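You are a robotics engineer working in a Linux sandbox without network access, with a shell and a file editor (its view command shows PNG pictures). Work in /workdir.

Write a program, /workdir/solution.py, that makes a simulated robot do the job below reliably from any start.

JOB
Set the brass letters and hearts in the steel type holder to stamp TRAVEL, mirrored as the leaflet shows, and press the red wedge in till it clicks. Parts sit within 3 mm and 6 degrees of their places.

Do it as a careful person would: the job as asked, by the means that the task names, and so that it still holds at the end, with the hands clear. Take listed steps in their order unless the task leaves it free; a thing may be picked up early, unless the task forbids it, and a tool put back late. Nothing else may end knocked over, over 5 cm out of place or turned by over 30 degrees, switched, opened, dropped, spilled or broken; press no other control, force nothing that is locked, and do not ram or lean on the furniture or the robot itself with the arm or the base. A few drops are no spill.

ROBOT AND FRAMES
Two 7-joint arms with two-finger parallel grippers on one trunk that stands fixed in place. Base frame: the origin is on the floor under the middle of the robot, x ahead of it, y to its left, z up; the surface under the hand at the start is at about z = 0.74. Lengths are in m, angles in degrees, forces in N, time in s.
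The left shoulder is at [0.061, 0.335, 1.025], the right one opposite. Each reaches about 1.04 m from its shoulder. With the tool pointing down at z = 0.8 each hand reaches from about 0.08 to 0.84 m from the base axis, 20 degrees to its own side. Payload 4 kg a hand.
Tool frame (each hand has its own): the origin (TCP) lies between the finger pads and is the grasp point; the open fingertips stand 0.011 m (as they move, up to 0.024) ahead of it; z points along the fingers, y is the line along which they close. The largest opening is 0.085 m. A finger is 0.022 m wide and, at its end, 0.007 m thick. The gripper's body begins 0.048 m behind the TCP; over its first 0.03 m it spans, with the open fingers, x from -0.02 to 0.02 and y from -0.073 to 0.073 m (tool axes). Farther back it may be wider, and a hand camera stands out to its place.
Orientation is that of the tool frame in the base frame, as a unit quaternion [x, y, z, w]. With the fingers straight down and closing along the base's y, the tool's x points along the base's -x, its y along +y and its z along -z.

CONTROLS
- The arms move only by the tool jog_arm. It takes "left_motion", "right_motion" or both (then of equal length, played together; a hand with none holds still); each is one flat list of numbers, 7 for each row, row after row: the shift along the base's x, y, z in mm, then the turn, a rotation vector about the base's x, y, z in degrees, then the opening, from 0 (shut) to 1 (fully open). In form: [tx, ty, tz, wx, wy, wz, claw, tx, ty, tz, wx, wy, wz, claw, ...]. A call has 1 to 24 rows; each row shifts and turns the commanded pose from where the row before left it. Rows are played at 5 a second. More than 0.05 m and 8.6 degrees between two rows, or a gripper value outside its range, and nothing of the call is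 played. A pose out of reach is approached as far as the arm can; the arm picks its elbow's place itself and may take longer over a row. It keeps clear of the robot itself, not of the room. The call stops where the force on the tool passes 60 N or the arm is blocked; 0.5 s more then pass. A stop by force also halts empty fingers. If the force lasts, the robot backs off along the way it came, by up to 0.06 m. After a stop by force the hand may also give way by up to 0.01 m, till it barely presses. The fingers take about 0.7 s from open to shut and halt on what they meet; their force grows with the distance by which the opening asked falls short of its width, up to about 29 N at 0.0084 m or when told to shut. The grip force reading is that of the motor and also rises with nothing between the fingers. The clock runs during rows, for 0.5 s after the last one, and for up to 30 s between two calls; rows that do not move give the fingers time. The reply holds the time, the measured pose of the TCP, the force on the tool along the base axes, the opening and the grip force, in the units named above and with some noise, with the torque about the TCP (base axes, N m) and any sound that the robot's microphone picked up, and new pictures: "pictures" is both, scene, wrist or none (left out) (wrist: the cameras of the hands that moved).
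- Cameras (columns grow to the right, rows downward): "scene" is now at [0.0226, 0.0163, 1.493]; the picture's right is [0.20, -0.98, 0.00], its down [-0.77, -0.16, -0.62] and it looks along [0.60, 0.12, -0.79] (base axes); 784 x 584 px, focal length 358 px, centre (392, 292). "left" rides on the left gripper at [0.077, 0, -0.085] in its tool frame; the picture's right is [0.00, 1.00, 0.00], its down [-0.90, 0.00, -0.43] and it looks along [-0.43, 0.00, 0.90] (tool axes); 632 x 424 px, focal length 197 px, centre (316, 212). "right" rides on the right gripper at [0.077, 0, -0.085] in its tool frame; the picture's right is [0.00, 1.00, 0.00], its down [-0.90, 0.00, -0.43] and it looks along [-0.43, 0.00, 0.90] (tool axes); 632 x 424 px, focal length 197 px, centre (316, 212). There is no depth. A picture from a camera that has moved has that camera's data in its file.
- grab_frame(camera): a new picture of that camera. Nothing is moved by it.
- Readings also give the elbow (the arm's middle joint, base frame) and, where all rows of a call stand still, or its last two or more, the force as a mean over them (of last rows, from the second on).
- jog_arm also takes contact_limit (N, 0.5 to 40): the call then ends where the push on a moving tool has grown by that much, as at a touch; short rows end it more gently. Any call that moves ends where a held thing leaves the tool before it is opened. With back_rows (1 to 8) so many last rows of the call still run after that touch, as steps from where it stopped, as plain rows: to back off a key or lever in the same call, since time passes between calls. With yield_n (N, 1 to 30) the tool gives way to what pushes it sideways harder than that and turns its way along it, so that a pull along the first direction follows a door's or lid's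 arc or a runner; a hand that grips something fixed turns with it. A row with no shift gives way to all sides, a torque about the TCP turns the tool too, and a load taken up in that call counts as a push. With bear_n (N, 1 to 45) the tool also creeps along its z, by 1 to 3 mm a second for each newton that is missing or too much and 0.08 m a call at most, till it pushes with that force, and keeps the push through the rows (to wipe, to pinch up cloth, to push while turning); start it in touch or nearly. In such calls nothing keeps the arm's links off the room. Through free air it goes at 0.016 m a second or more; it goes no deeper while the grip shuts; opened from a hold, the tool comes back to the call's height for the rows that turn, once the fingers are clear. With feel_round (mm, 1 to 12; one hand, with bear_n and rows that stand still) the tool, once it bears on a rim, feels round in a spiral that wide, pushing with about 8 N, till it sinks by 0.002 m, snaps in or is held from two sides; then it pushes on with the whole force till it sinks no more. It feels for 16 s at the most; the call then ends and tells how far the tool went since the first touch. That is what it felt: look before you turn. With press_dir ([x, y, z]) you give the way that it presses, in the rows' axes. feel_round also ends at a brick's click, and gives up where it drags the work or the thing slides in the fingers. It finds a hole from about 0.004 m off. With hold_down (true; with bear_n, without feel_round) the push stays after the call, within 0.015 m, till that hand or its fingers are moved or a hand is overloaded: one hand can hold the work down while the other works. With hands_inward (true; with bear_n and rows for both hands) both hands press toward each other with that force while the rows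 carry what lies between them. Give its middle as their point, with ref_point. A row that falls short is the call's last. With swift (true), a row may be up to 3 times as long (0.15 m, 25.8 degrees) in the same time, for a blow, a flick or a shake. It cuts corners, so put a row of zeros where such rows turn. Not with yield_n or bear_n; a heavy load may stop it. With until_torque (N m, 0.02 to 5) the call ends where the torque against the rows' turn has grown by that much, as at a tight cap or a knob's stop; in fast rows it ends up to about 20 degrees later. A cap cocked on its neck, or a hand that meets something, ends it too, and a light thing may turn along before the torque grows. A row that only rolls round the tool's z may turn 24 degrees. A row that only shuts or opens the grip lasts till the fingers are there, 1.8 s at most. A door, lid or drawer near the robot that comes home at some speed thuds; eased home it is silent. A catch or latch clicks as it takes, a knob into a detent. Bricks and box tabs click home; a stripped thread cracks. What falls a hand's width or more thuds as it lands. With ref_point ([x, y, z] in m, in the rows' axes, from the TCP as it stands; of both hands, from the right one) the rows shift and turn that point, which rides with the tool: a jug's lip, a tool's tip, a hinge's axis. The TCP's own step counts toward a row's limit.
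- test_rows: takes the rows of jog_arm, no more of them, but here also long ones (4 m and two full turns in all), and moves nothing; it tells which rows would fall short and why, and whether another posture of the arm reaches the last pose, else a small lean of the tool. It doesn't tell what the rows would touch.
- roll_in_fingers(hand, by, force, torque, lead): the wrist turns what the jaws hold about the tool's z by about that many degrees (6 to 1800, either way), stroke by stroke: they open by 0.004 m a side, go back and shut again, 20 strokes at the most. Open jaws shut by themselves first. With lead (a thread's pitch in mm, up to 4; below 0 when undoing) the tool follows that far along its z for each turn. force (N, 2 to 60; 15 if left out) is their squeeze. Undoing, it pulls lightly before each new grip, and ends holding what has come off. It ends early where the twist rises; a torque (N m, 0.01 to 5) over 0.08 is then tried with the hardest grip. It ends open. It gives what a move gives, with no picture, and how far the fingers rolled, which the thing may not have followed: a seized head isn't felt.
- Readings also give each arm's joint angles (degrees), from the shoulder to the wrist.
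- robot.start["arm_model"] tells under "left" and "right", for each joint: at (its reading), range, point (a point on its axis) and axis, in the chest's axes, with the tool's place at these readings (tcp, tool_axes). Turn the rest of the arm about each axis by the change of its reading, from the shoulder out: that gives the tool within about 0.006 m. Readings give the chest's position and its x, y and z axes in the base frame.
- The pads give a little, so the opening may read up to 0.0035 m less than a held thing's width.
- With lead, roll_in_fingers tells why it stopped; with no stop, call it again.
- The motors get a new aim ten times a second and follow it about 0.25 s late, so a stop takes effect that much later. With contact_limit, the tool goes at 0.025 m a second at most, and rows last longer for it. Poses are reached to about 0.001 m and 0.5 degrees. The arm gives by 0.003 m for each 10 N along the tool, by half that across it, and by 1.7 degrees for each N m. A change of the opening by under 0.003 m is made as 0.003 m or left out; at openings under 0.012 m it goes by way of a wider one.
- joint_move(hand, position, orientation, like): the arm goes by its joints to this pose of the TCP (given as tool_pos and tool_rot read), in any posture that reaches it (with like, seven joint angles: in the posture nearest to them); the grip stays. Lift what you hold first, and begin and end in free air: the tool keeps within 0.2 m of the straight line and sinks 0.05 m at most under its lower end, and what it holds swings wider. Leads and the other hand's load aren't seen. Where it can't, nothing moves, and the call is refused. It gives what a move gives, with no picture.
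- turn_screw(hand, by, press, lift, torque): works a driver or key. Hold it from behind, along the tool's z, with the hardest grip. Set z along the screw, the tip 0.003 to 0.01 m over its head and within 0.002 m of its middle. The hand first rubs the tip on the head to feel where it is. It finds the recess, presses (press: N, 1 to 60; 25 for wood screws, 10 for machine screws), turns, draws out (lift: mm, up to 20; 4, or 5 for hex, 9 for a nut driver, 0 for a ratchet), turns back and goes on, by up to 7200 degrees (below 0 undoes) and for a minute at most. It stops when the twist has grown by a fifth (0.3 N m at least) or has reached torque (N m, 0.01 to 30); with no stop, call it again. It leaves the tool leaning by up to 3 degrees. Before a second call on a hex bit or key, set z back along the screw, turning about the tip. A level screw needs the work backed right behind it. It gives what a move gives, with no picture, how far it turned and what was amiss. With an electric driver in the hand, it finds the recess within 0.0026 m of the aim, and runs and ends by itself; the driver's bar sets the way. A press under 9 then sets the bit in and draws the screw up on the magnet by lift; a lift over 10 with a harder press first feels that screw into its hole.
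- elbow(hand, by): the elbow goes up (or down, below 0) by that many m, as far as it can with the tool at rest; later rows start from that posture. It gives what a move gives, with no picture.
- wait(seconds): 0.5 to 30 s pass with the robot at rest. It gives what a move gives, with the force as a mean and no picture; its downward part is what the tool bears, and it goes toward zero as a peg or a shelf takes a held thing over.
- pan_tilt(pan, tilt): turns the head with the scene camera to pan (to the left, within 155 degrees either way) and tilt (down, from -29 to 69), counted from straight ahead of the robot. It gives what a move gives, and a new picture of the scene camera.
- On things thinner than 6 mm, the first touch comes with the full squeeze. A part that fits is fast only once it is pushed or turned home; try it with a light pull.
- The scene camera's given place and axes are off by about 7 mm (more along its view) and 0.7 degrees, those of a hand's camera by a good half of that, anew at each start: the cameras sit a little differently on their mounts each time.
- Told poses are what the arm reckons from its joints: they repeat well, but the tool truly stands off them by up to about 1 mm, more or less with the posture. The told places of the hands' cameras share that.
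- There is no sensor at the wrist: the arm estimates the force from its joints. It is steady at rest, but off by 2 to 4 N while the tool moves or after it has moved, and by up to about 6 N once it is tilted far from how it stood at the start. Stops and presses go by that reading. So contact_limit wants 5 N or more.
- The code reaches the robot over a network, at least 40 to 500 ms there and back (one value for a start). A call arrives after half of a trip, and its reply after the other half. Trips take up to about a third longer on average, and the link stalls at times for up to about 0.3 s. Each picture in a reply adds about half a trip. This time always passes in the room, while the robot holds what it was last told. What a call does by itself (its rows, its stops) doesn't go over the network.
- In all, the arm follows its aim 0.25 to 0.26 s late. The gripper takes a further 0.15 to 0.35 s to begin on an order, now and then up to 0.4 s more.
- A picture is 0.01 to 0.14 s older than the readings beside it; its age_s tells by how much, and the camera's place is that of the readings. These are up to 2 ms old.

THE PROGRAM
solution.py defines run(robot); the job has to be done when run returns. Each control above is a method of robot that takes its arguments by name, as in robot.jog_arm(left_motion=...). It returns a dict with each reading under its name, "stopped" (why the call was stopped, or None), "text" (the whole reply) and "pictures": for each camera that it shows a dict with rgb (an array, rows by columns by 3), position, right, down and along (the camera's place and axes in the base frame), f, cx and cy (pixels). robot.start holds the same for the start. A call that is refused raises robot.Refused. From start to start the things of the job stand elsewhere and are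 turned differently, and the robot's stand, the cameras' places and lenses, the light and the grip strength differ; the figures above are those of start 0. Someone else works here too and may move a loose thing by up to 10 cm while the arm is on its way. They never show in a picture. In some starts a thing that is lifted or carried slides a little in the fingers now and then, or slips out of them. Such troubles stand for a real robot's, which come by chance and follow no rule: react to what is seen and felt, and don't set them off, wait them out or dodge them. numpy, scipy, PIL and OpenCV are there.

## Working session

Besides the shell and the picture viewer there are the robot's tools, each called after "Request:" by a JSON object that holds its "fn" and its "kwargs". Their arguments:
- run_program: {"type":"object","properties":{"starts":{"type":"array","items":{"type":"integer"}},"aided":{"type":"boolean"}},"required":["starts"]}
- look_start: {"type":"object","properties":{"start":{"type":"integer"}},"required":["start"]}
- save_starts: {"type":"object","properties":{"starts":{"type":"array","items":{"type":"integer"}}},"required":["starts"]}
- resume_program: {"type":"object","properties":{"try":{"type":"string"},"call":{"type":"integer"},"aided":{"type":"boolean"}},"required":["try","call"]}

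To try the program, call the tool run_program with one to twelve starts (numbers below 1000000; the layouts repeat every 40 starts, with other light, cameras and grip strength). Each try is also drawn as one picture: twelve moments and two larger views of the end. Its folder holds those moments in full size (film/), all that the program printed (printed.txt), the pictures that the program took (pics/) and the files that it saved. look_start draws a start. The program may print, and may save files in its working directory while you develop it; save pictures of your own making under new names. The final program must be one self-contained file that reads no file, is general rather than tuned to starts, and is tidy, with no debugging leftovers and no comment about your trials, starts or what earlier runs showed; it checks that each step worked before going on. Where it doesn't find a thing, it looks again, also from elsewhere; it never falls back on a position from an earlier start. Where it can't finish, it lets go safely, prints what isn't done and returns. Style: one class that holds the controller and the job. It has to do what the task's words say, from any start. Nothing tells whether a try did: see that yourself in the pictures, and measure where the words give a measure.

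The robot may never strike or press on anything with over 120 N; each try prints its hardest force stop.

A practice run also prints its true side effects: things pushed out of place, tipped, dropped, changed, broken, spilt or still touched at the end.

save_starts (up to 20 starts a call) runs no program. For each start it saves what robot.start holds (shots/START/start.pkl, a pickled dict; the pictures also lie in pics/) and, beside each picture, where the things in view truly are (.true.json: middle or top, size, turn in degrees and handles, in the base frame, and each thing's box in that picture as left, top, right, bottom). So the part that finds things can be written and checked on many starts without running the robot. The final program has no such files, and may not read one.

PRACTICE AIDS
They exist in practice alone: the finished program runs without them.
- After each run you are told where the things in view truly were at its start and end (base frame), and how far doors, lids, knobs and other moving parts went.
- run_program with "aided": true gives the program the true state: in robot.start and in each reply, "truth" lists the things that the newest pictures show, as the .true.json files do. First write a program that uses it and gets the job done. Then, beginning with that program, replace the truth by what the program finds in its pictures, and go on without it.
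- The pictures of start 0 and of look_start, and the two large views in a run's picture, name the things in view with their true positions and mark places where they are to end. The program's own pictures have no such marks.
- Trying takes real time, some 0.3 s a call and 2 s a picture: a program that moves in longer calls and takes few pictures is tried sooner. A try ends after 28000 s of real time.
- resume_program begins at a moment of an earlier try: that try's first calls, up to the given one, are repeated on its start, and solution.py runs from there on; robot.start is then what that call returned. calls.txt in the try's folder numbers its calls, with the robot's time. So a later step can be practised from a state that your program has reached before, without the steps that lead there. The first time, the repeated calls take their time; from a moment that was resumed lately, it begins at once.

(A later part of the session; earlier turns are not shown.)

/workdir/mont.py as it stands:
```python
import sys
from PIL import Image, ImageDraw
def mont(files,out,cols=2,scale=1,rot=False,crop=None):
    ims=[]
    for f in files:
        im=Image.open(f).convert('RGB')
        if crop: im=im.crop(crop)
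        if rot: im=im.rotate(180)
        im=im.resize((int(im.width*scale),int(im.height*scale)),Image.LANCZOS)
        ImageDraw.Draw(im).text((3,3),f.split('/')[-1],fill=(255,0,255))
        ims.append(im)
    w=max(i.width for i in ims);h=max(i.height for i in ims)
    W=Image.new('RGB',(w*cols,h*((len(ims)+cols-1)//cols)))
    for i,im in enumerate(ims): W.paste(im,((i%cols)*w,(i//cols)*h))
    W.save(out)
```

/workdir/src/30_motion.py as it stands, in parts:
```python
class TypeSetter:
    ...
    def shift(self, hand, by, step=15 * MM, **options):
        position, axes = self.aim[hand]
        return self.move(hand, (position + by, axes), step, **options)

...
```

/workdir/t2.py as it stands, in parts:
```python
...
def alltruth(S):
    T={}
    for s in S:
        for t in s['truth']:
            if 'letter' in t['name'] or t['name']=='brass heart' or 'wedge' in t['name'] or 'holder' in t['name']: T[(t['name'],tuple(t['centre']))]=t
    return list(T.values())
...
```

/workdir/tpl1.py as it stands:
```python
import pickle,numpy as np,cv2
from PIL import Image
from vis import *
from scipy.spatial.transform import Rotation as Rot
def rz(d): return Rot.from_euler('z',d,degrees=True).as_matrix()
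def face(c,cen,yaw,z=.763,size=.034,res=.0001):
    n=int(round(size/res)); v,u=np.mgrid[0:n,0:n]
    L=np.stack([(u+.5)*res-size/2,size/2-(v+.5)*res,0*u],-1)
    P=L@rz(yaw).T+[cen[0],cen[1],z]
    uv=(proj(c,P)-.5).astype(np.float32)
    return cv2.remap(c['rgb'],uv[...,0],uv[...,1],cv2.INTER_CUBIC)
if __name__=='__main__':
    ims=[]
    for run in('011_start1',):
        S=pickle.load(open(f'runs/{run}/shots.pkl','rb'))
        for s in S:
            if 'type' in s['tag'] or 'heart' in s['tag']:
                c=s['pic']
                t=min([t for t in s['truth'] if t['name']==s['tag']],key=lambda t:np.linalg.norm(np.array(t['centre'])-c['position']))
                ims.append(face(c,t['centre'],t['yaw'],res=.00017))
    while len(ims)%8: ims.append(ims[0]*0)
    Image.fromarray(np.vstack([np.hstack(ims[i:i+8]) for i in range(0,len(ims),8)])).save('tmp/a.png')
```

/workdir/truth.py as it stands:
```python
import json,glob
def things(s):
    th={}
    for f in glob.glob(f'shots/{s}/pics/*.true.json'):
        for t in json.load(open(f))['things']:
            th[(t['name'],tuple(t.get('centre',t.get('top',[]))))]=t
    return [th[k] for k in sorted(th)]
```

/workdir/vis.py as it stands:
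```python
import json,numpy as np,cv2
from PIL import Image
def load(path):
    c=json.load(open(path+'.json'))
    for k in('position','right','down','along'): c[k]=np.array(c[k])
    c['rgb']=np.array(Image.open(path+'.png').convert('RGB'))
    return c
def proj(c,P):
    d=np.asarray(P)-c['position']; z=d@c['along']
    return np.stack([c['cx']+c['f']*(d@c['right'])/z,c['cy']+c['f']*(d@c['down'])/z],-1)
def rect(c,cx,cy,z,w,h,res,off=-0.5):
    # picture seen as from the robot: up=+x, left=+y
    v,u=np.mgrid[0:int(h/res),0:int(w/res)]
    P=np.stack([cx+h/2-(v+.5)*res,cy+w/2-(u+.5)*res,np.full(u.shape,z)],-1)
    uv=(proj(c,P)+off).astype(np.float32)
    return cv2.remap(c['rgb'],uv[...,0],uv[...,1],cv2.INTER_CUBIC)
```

View /workdir/tmp/a.png

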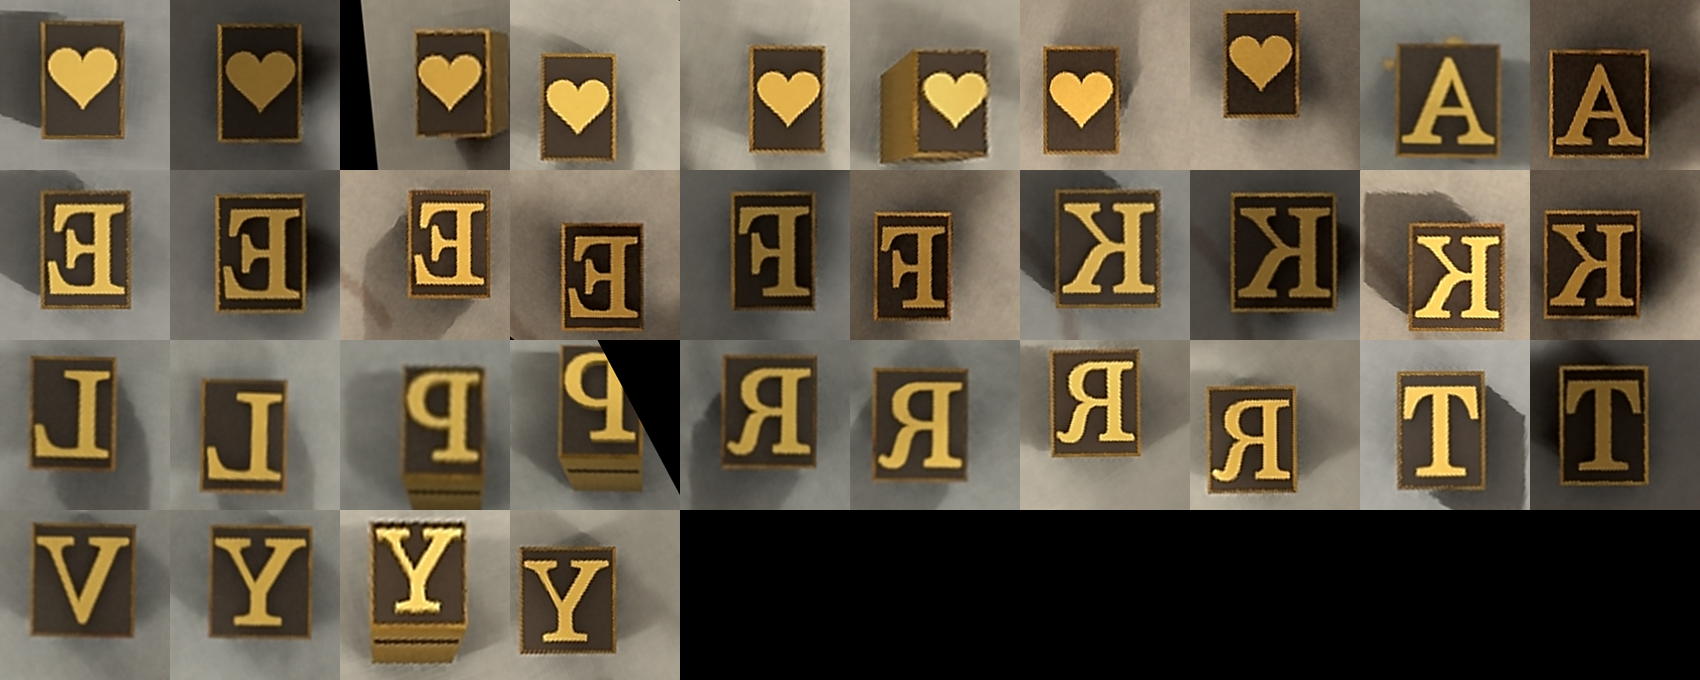

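```bash
cd /workdir; cat > t3.py <<'E'
import pickle,numpy as np,cv2
from PIL import Image
from scipy import ndimage
from scipy.optimize import least_squares
from scipy.spatial.transform import Rotation as Rot
from vis import *
from tpl1 import face,rz
from t2 import alltruth
def kind(t): return 'heart' if 'heart' in t['name'] else t['name'].split()[1].upper()
RES=.0001;N=340
runs={r:pickle.load(open(f'runs/{r}/shots.pkl','rb')) for r in('012_start43','012_start52')}
def pieces(S): return [t for t in alltruth(S) if 'letter' in t['name'] or 'heart' in t['name']]
def init():
    best={}
    for r,S in list(runs.items())[:1]:
        for s in S[1:]:
            c=s['pic']
            for t in pieces(S):
                d=np.array(t['centre'])+[0,0,.011]-c['position']; ang=np.degrees(np.arccos(-d[2]/np.linalg.norm(d))); uv=proj(c,np.array(t['centre']))
                if 30<uv[1]<235:
                    q=ang/300+np.linalg.norm(d)
                    if kind(t) not in best or q<best[kind(t)][0]: best[kind(t)]=(q,face(c,t['centre'],t['yaw'],res=RES),t['size'][0])
    T={}
    for k,(q,im,w) in best.items():
        g=im[...,0].astype(float)-im[...,2]; g=im[...,0].astype(float)
        c=g[110:230,120:220]; th=(np.percentile(c,5)*.4+np.percentile(c,97)*.6)
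        m=ndimage.binary_opening(g>th,iterations=2)
        lab,n=ndimage.label(m); cnt=np.bincount(lab[110:230,120:220].ravel()); cnt[0]=0; m=lab==cnt.argmax()
        v,u=np.nonzero(m); m=ndimage.shift(m.astype(float),[N/2-(v.min()+v.max()+1)/2,N/2-(u.min()+u.max()+1)/2],order=1)
        T[k]=(m,w)
    return T
def align(c,T,k,cen,yaw,z=.763,search=True):
    m,w=T[k]; d=np.linalg.norm(np.array([cen[0],cen[1],z])-c['position'])
    gx,gy=np.meshgrid(np.arange(-w/2+.001,w/2-.0009,.0004),np.arange(-.010,.0101,.0004)); L=np.stack([gx.ravel(),gy.ravel(),0*gx.ravel()],1)
    t=ndimage.map_coordinates(ndimage.gaussian_filter(m,.7*d/197/RES),[N/2-.5-L[:,1]/RES,N/2-.5+L[:,0]/RES],order=1); t=(t-t.mean()); t/=np.linalg.norm(t)
    I=c['rgb'][...,0].astype(np.float32)
    def res(p):
        uv=proj(c,L@rz(p[2]).T+[p[0]/1e3,p[1]/1e3,z])-.5
        a=ndimage.map_coordinates(I,[uv[:,1],uv[:,0]],order=1); a=a-a.mean(); return a/(np.linalg.norm(a)+1e-9)-t
    p=np.array([cen[0]*1e3,cen[1]*1e3,yaw])
    if search: p=min((p+[a,b,0] for a in np.arange(-6,6.1,1) for b in np.arange(-6,6.1,1)),key=lambda p:(res(p)**2).sum())
    o=least_squares(lambda q:res(p+q-1),np.ones(3),diff_step=.05)
    return p+o.x-1,1-o.cost
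def corrected(c,p):
    A=np.array([c['right'],c['down'],c['along']]); c=dict(c)
    c['position']=c['position']+p[:3]/1e3@A; A=Rot.from_rotvec(p[3:6],degrees=True).as_matrix().T@A
    c['right'],c['down'],c['along']=A
    if len(p)>6: c['f']=c['f']*(1+p[6]/100)
    return c
if __name__=='__main__':
  T=init()
  for it in range(2):
    acc={k:[0,0] for k in T}; out={}
    for r,S in runs.items():
        P=pieces(S)
        for h in('left','right'):
            obs=[]
            for s in S[1:]:
                if s['hand']!=h: continue
                c=s['pic']
                for i,t in enumerate(P):
                    top=np.array([*t['centre'][:2],.763]); d=top-c['position']; ang=np.degrees(np.arccos(-d[2]/np.linalg.norm(d))); uv=proj(c,top)
                    if ang<55 and np.linalg.norm(d)<.3 and 20<uv[1]<228 and 25<uv[0]<607:
                        p,sc=align(c,T,kind(t),top,t['yaw'])
                        if sc>.8: obs.append((c,i,proj(c,np.array([p[0]/1e3,p[1]/1e3,.763])),p,sc,ang,np.linalg.norm(d)))
            for nf in(7,6):
                def res(x):
                    X=x[7:].reshape(-1,3); e=[]
                    for c,i,uv,p,sc,ang,d in obs: e+=list((proj(corrected(c,x[:nf]),np.array([*P[i]['centre'][:2],.763])+X[i]/1e3)-uv)*d/.197)
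                    return np.r_[e,(X*[.15,.15,1]).ravel(),x[:7]*.01]
                o=least_squares(res,np.zeros(7+3*len(P)),loss='soft_l1',f_scale=.3)
                X=o.x[7:].reshape(-1,3)
                print(r,h,len(obs),'cam',o.x[:7].round(2),'rms mm',np.sqrt((o.fun[:2*len(obs)]**2).mean()).round(3),'piece off',X.mean(0).round(2),X.std(0).round(2))
            out[r,h]=o.x[:6]
            for c,i,uv,p,sc,ang,d in obs:
                if ang<(16 if kind(P[i])!='P' else 28) and d<.16:
                    c2=corrected(c,o.x[:6]); k=kind(P[i]); p,sc=align(c2,T,k,P[i]['centre'],P[i]['yaw'])
                    im=face(c2,p[:2]/1e3,p[2],res=RES).astype(float); g=im[90:250,110:230,0]; lo,hi=np.percentile(g,[10,92])
                    acc[k][0]=acc[k][0]+(im-lo)/(hi-lo); acc[k][1]+=1
                    if it: print(k,np.round([p[2]-P[i]['yaw'],sc],2),end=' ')
            print()
    avg={k:a/n for k,(a,n) in acc.items()}
    for k in T:
        g=avg[k][...,0]; m=ndimage.binary_opening(g>.5,iterations=2); w=T[k][1]
        m[:,:int(N/2-w/2/RES+7)]=0; m[:,int(N/2+w/2/RES-7):]=0; m[:70]=0; m[-70:]=0
        lab,n=ndimage.label(m); cnt=np.bincount(lab.ravel()); cnt[0]=0; T[k]=((lab==cnt.argmax()).astype(float),w)
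  pickle.dump((T,avg,out),open('tmp/tpl.pkl','wb'))
  ims=[np.clip(avg[k]*180+30,0,255).astype(np.uint8)[30:-30,30:-30] for k in T]+[np.zeros((280,280,3),np.uint8)]
  Image.fromarray(np.vstack([np.hstack(ims[:6]),np.hstack(ims[6:])])).save('tmp/a.png')
E
time python t3.py
```

```text
012_start43 left 35 cam [ 2.5  -1.64  5.1  -0.08  0.37 -0.73 -0.1 ] rms mm 0.156 piece off [ 0.01 -0.23 -0.01] [0.13 0.29 0.09]
012_start43 left 35 cam [ 2.49 -1.62  5.   -0.07  0.37 -0.73  0.  ] rms mm 0.158 piece off [ 0.01 -0.23 -0.01] [0.13 0.28 0.09]

012_start43 right 26 cam [-0.65 -5.6   6.64 -0.24 -0.01  0.28 -0.02] rms mm 0.13 piece off [ 0.33 -0.27  0.  ] [0.36 0.38 0.01]
012_start43 right 26 cam [-0.65 -5.59  6.62 -0.24 -0.01  0.28  0.  ] rms mm 0.13 piece off [ 0.33 -0.27  0.  ] [0.36 0.38 0.01]

012_start52 left 20 cam [ 1.19 -3.91 -3.5  -0.03 -0.11  0.04 -0.  ] rms mm 0.104 piece off [-0.04  0.53  0.  ] [0.23 0.69 0.05]
012_start52 left 20 cam [ 1.19 -3.91 -3.5  -0.03 -0.11  0.04  0.  ] rms mm 0.104 piece off [-0.04  0.53  0.  ] [0.23 0.69 0.05]

012_start52 right 19 cam [ 3.7   2.26  1.35 -0.27  0.16 -0.11  0.11] rms mm 0.144 piece off [-0.18  0.08  0.01] [0.26 0.28 0.01]
012_start52 right 19 cam [ 3.66  2.23  1.43 -0.28  0.17 -0.11  0.  ] rms mm 0.146 piece off [-0.17  0.09  0.01] [0.27 0.28 0.01]

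012_start43 left 34 cam [ 2.51 -1.64  5.19 -0.08  0.37 -0.74 -0.17] rms mm 0.157 piece off [-0.01 -0.22 -0.  ] [0.14 0.28 0.06]
012_start43 left 34 cam [ 2.5  -1.61  5.03 -0.07  0.37 -0.73  0.  ] rms mm 0.161 piece off [-0.01 -0.21 -0.  ] [0.14 0.27 0.07]
L [0.19 0.99] L [0.21 0.99] V [0.54 0.99] A [0.61 0.99] R [0.42 0.99] P [-0.39  0.87] R [0.42 0.99] P [1.3  0.91] Y [0.53 0.99] 
012_start43 right 22 cam [-0.63 -5.51  6.64 -0.21 -0.02  0.29 -0.01] rms mm 0.173 piece off [ 0.32 -0.25  0.  ] [0.36 0.35 0.02]
012_start43 right 22 cam [-0.63 -5.51  6.63 -0.21 -0.02  0.29  0.  ] rms mm 0.173 piece off [ 0.32 -0.25  0.  ] [0.36 0.35 0.02]
T [0.06 0.98] heart [0.05 0.99] heart [-0.06  0.99] K [0.12 0.98] K [0.03 0.94] 
012_start52 left 29 cam [ 1.26 -3.84 -3.43 -0.   -0.14  0.03 -0.04] rms mm 0.123 piece off [-0.01  0.74  0.01] [0.28 0.67 0.05]
012_start52 left 29 cam [ 1.26 -3.82 -3.46  0.   -0.14  0.03  0.  ] rms mm 0.122 piece off [-0.01  0.74  0.01] [0.28 0.68 0.05]
heart [-0.23  0.99] heart [-0.25  0.99] R [0.68 0.97] R [0.51 0.97] Y [0.7  0.96] 
012_start52 right 31 cam [ 3.68  2.15  1.42 -0.29  0.15 -0.08  0.07] rms mm 0.173 piece off [-0.19  0.04  0.02] [0.29 0.26 0.06]
012_start52 right 31 cam [ 3.67  2.13  1.5  -0.3   0.15 -0.08 -0.  ] rms mm 0.174 piece off [-0.19  0.04  0.02] [0.3  0.26 0.06]
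E [-0.31  0.97] E [-0.08  0.97] A [0.14 0.97] heart [0.67 0.98] heart [0.45 0.98] K [0.04 0.96] K [-0.04  0.94] F [-0.08  0.95] 
real	0m39.389s
user	0m49.144s
sys	0m0.930s
```

View /workdir/tmp/a.png

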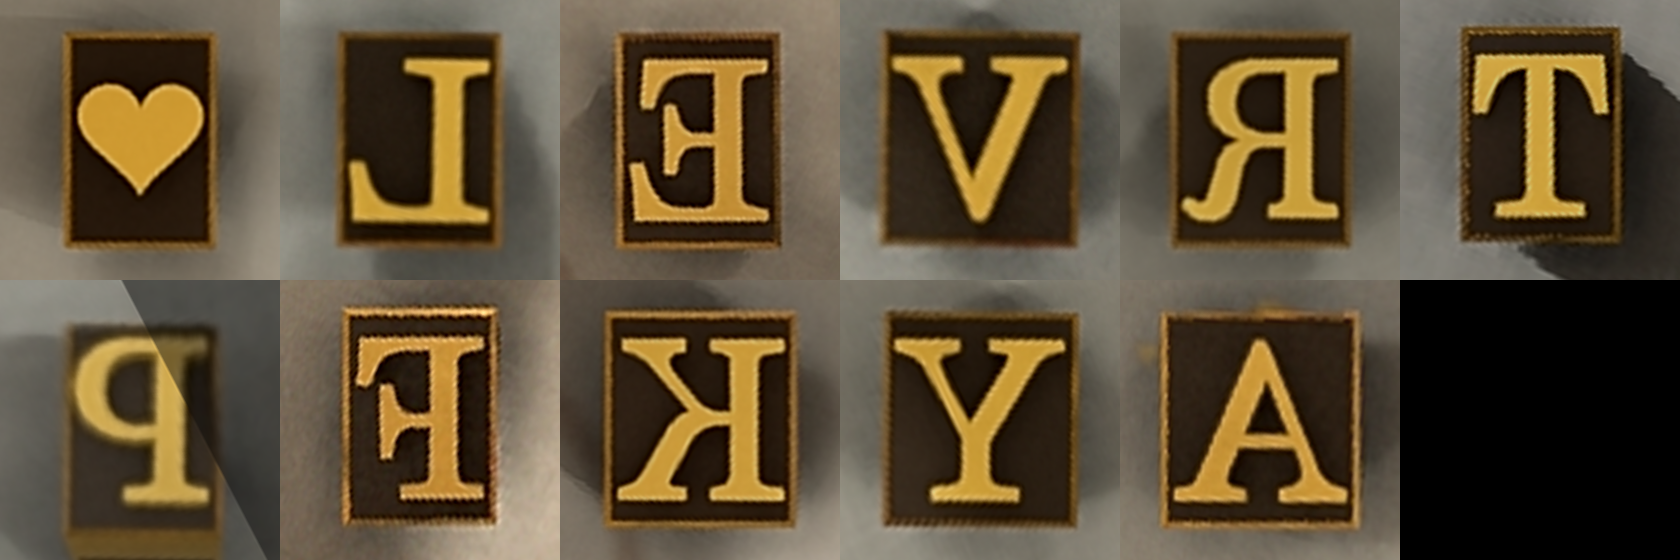

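```bash
cd /workdir; cat > t4.py <<'E'
from t3 import *
T,avg,cal=pickle.load(open('tmp/tpl.pkl','rb'))
S=runs['012_start43']
# better P
ims=[]
for r,S in runs.items():
  for s in S[1:]:
    for t in pieces(S):
        if kind(t)=='P':
            c=corrected(s['pic'],cal[r,s['hand']]); top=np.array([*t['centre'][:2],.763]); d=top-c['position']; ang=np.degrees(np.arccos(-d[2]/np.linalg.norm(d))); uv=proj(c,top)
            if ang<45 and np.linalg.norm(d)<.2 and 35<uv[1]<228 and 40<uv[0]<590:
                p,sc=align(c,T,'P',top,t['yaw']); im=face(c,p[:2]/1e3,p[2],res=RES).astype(float); g=im[90:250,110:230,0]; lo,hi=np.percentile(g,[10,92]); ims.append((im-lo)/(hi-lo)); print(ang,sc)
avg['P']=np.mean(ims,0)
out={};pics=[]
for k in T:
    g=avg[k][...,0]; w=T[k][1]
    # rotation: sharpest row/col profiles of frame
    def sharp(a):
        h=ndimage.rotate(g,a,reshape=False,order=1); return (np.diff(h[50:290,70:270].mean(1))**2).sum()+(np.diff(h[60:280,50:290].mean(0))**2).sum()
    A=np.arange(-2,2.01,.1); a=A[np.argmax([sharp(a) for a in A])]
    g=ndimage.gaussian_filter(ndimage.rotate(g,a,reshape=False,order=1),1.2)
    y=avg[k][...,0]-avg[k][...,2]; y=ndimage.rotate(y,a,reshape=False,order=1)
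    px=y[100:240].mean(0); py=y[:,120:220].mean(1)
    def peak(p,c): i=int(c)-8+p[int(c)-8:int(c)+9].argmax(); return i+.5
    fr=[peak(px,N/2-w/2/RES+3)-N/2,peak(px,N/2+w/2/RES-3)-N/2,peak(py,63)-N/2,peak(py,277)-N/2]
    m=ndimage.binary_opening(g>.5,iterations=2)
    m[:,:int(N/2-w/2/RES+9)]=0; m[:,int(N/2+w/2/RES-9):]=0; m[:80]=0; m[-80:]=0
    lab,n=ndimage.label(m); cnt=np.bincount(lab.ravel()); cnt[0]=0; m=(lab==cnt.argmax()).astype(np.uint8)
    v,u=np.nonzero(m); cu,cv_=(u.min()+u.max())/2,(v.min()+v.max())/2
    cs,_=cv2.findContours(m,cv2.RETR_LIST,cv2.CHAIN_APPROX_NONE)
    polys=[]
    for c in sorted(cs,key=lambda c:-cv2.contourArea(c)):
        if cv2.contourArea(c)<100: continue
        p=cv2.approxPolyDP(c,2.3,True)[:,0].astype(float); polys.append(np.round(np.c_[p[:,0]-cu,cv_-p[:,1]]).astype(int))
    out[k]=polys
    print(k,'rot',round(a,1),'frame',fr,'bbox',u.max()-u.min()+1,v.max()-v.min()+1,'c',cu+.5-N/2,cv_+.5-N/2,[len(p) for p in polys])
    im=np.clip(ndimage.rotate(avg[k],a,reshape=False,order=1)*180+30,0,255).astype(np.uint8).copy()
    cv2.polylines(im,[np.round(np.c_[p[:,0]+cu,cv_-p[:,1]]).astype(np.int32) for p in polys],True,(0,0,255)); pics.append(im[30:-30,30:-30])
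pickle.dump(out,open('tmp/polys.pkl','wb'))
pics.append(pics[0]*0)
Image.fromarray(np.vstack([np.hstack(pics[:6]),np.hstack(pics[6:])])).save('tmp/a.png')
ims=[]
for r,S in runs.items():
    H=[t for t in alltruth(S) if 'steel' in t['name']][0]['centre']
    for i in (2,5,3):
        s=S[i]; c=corrected(s['pic'],cal[r,s['hand']])
        im=rect(c,H[0],H[1]-.0385,.758,.22,.075,.00025); im=np.clip((im.astype(float)-20)*2,0,255).astype(np.uint8)
        ims.append(im)
Image.fromarray(np.hstack([np.vstack(ims[:3]),np.vstack(ims[3:])])).save('tmp/b.png')
E
python t4.py
```

```text
34.39396558747823 0.8506914176265271
28.433006291557266 0.8724384322734126
40.12155764016067 0.7585694795653461
heart rot 0.0 frame [np.float64(-72.5), np.float64(72.5), np.float64(-103.5), np.float64(105.5)] bbox 126 110 c 1.0 -1.0 [14]
L rot 0.8 frame [np.float64(-78.5), np.float64(77.5), np.float64(-103.5), np.float64(103.5)] bbox 140 163 c 0.0 0.5 [24]
E rot 0.0 frame [np.float64(-80.5), np.float64(77.5), np.float64(-103.5), np.float64(105.5)] bbox 139 163 c -0.5 0.5 [38]
V rot 0.7 frame [np.float64(-95.5), np.float64(95.5), np.float64(-105.5), np.float64(102.5)] bbox 176 164 c -1.0 -1.0 [25]
R rot 0.0 frame [np.float64(-85.5), np.float64(87.5), np.float64(-104.5), np.float64(104.5)] bbox 156 162 c 0.0 0.0 [33, 10]
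T rot 0.0 frame [np.float64(-74.5), np.float64(77.5), np.float64(-109.5), np.float64(99.5)] bbox 135 164 c 0.5 -4.0 [28]
P rot 0.0 frame [np.float64(-68.5), np.float64(83.5), np.float64(-102.5), np.float64(115.5)] bbox 140 166 c -1.0 0.0 [24, 11]
F rot 0.0 frame [np.float64(-73.5), np.float64(73.5), np.float64(-107.5), np.float64(102.5)] bbox 128 164 c 0.0 -2.0 [37]
K rot 0.0 frame [np.float64(-91.5), np.float64(93.5), np.float64(-104.5), np.float64(104.5)] bbox 168 163 c 1.0 -0.5 [44]
Y rot 0.7 frame [np.float64(-93.5), np.float64(94.5), np.float64(-103.5), np.float64(103.5)] bbox 171 163 c -1.5 0.5 [32]
A rot 0.0 frame [np.float64(-95.5), np.float64(95.5), np.float64(-104.5), np.float64(105.5)] bbox 174 163 c 1.0 1.5 [24, 5]
```

View /workdir/tmp/a.png

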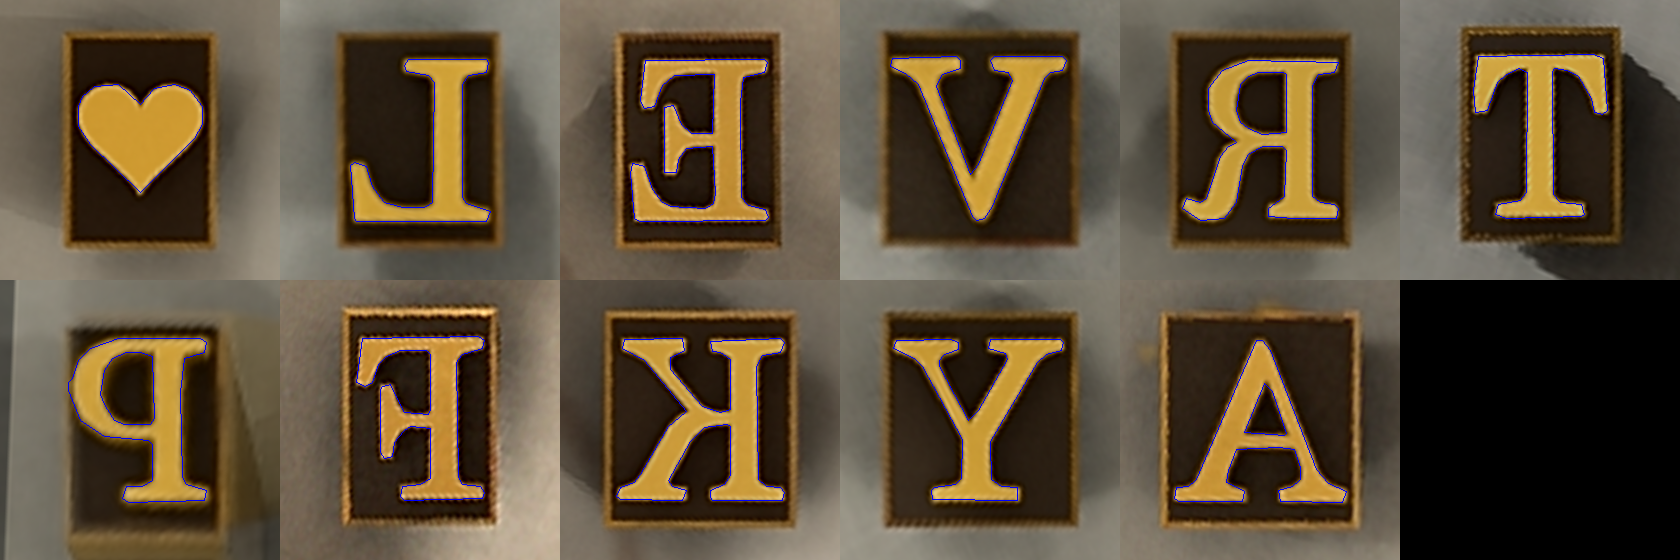

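View /workdir/tmp/b.png

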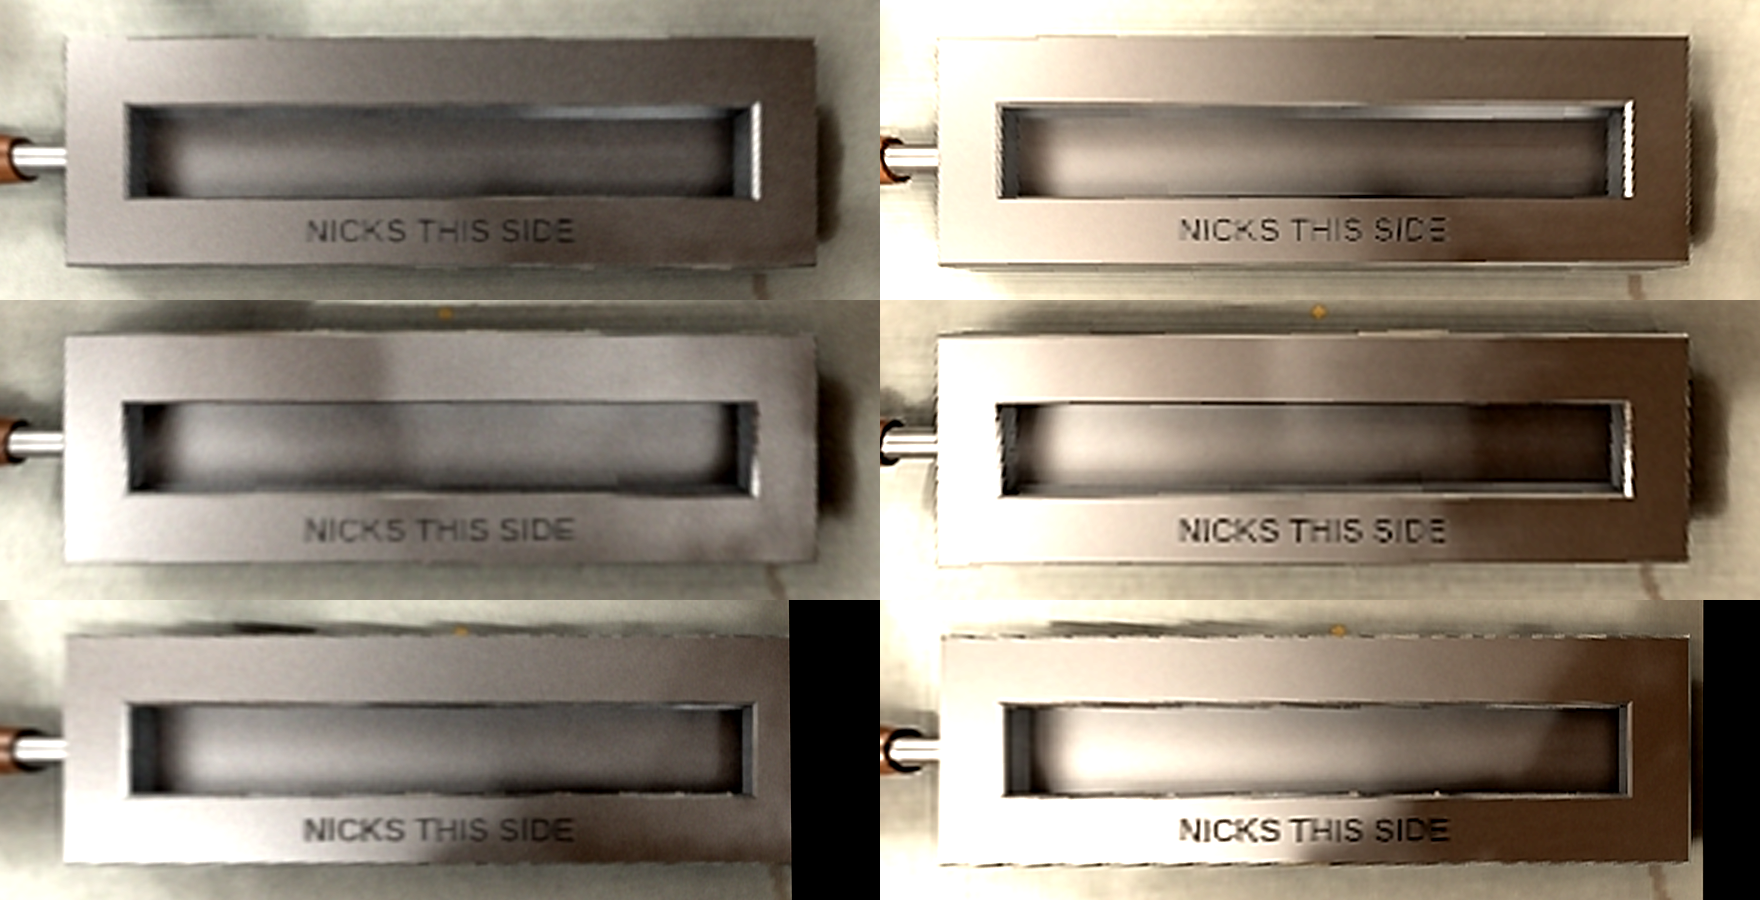

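```bash
cd /workdir; cat > t5.py <<'E'
from truth import things
import numpy as np,cv2,json,pickle
from PIL import Image
W=np.full((700,1300,3),255,np.uint8)
def px(dx,dy): return int(650-dy*1000),int(420-dx*1000)
oth={}
HH={}
for s in range(40):
    T=things(s); H=[t for t in T if 'steel' in t['name']]
    if not H: print(s,'no holder'); continue
    h=np.array(H[0]['centre'])-[0,.0385,0]; HH[s]=h[:2].round(3).tolist()
    for t in T:
        c=np.array(t.get('centre',t.get('top')))-h
        if 'letter' in t['name'] or t['name']=='brass heart': cv2.circle(W,px(*c[:2]),3,(200,150,0),-1)
        elif 'wedge' in t['name']: cv2.circle(W,px(*c[:2]),4,(255,0,0),-1)
        else:
            oth[t['name'],round(c[0],2),round(c[1],2)]=t
            if 'size' in t: cv2.polylines(W,[np.int32(cv2.boxPoints((px(*c[:2]),(t['size'][0]*1000,t['size'][1]*1000),-t['yaw']-90)))],True,(0,0,255) if t['foot_top_z'][1]>.78 else (0,160,0))
Image.fromarray(W).save('tmp/a.png'); print(HH)
for k,t in sorted(oth.items()): print(k,t.get('size'),t.get('foot_top_z'))
print([np.round(pickle.load(open(f'shots/{s}/start.pkl','rb'))['head pan, tilt'],0).tolist() for s in range(40)])
E
python t5.py
python -c "
from mont import mont
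mont([f'shots/{s}/pics/000_scene.png' for s in range(0,40,2)],'tmp/b.png',cols=5,scale=.5)"
```

```text
0 no holder
6 no holder
7 no holder
8 no holder
10 no holder
11 no holder
12 no holder
13 no holder
14 no holder
15 no holder
20 no holder
23 no holder
24 no holder
25 no holder
27 no holder
37 no holder
39 no holder
{1: [0.56, 0.079], 2: [0.56, 0.03], 3: [0.56, -0.02], 4: [0.61, -0.07], 5: [0.56, -0.02], 9: [0.61, -0.07], 16: [0.56, -0.02], 17: [0.56, -0.02], 18: [0.66, 0.03], 19: [0.61, 0.03], 21: [0.66, -0.07], 22: [0.61, -0.02], 26: [0.61, 0.03], 28: [0.56, 0.13], 29: [0.56, 0.13], 30: [0.56, 0.079], 31: [0.56, 0.13], 32: [0.56, 0.03], 33: [0.66, 0.03], 34: [0.56, 0.13], 35: [0.66, -0.07], 36: [0.66, 0.03], 38: [0.66, 0.13]}
('birthday candle', np.float64(0.06), np.float64(0.46)) [0.012, 0.012, 0.08] [0.745, 0.825]
('birthday candle', np.float64(0.06), np.float64(0.5)) [0.012, 0.012, 0.08] [0.745, 0.825]
('birthday candle', np.float64(0.07), np.float64(0.46)) [0.012, 0.012, 0.08] [0.745, 0.825]
('brass candle cup', np.float64(-0.21), np.float64(0.47)) [0.025, 0.025, 0.025] [0.74, 0.765]
('brass candle cup', np.float64(-0.2), np.float64(0.47)) [0.025, 0.025, 0.025] [0.74, 0.765]
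('brass candle cup', np.float64(-0.2), np.float64(0.54)) [0.025, 0.025, 0.025] [0.74, 0.765]
('brass candle cup', np.float64(-0.15), np.float64(0.5)) [0.025, 0.025, 0.025] [0.74, 0.765]
('corner post', np.float64(-0.01), np.float64(-0.47)) [0.018, 0.018, 0.106] [0.745, 0.851]
('corner post', np.float64(-0.01), np.float64(-0.41)) [0.018, 0.018, 0.106] [0.745, 0.851]
('corner post', np.float64(0.05), np.float64(-0.47)) [0.018, 0.018, 0.106] [0.745, 0.851]
('corner post', np.float64(0.05), np.float64(-0.41)) [0.018, 0.018, 0.106] [0.745, 0.851]
('five figure', np.float64(-0.04), np.float64(0.54)) [0.025, 0.022, 0.062] [0.745, 0.807]
('heart figure', np.float64(-0.04), np.float64(0.47)) [0.042, 0.022, 0.048] [0.745, 0.793]
('post holder', np.float64(0.02), np.float64(-0.44)) [0.11, 0.11, 0.021] [0.74, 0.761]
('steel type holder', np.float64(0.0), np.float64(0.04)) [0.265, 0.058, 0.019] [0.74, 0.758]
[[12.0, 52.0], [7.0, 55.0], [-5.0, 56.0], [7.0, 45.0], [2.0, 54.0], [0.0, 55.0], [6.0, 56.0], [-12.0, 59.0], [12.0, 56.0], [-2.0, 51.0], [5.0, 53.0], [7.0, 53.0], [-7.0, 59.0], [14.0, 54.0], [1.0, 55.0], [8.0, 53.0], [-6.0, 53.0], [-1.0, 54.0], [14.0, 52.0], [8.0, 54.0], [6.0, 54.0], [-9.0, 52.0], [-0.0, 52.0], [-12.0, 57.0], [-3.0, 54.0], [-6.0, 51.0], [12.0, 52.0], [6.0, 52.0], [3.0, 50.0], [21.0, 48.0], [5.0, 56.0], [21.0, 51.0], [17.0, 57.0], [8.0, 50.0], [14.0, 55.0], [-7.0, 52.0], [4.0, 51.0], [11.0, 42.0], [14.0, 47.0], [-12.0, 55.0]]
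```

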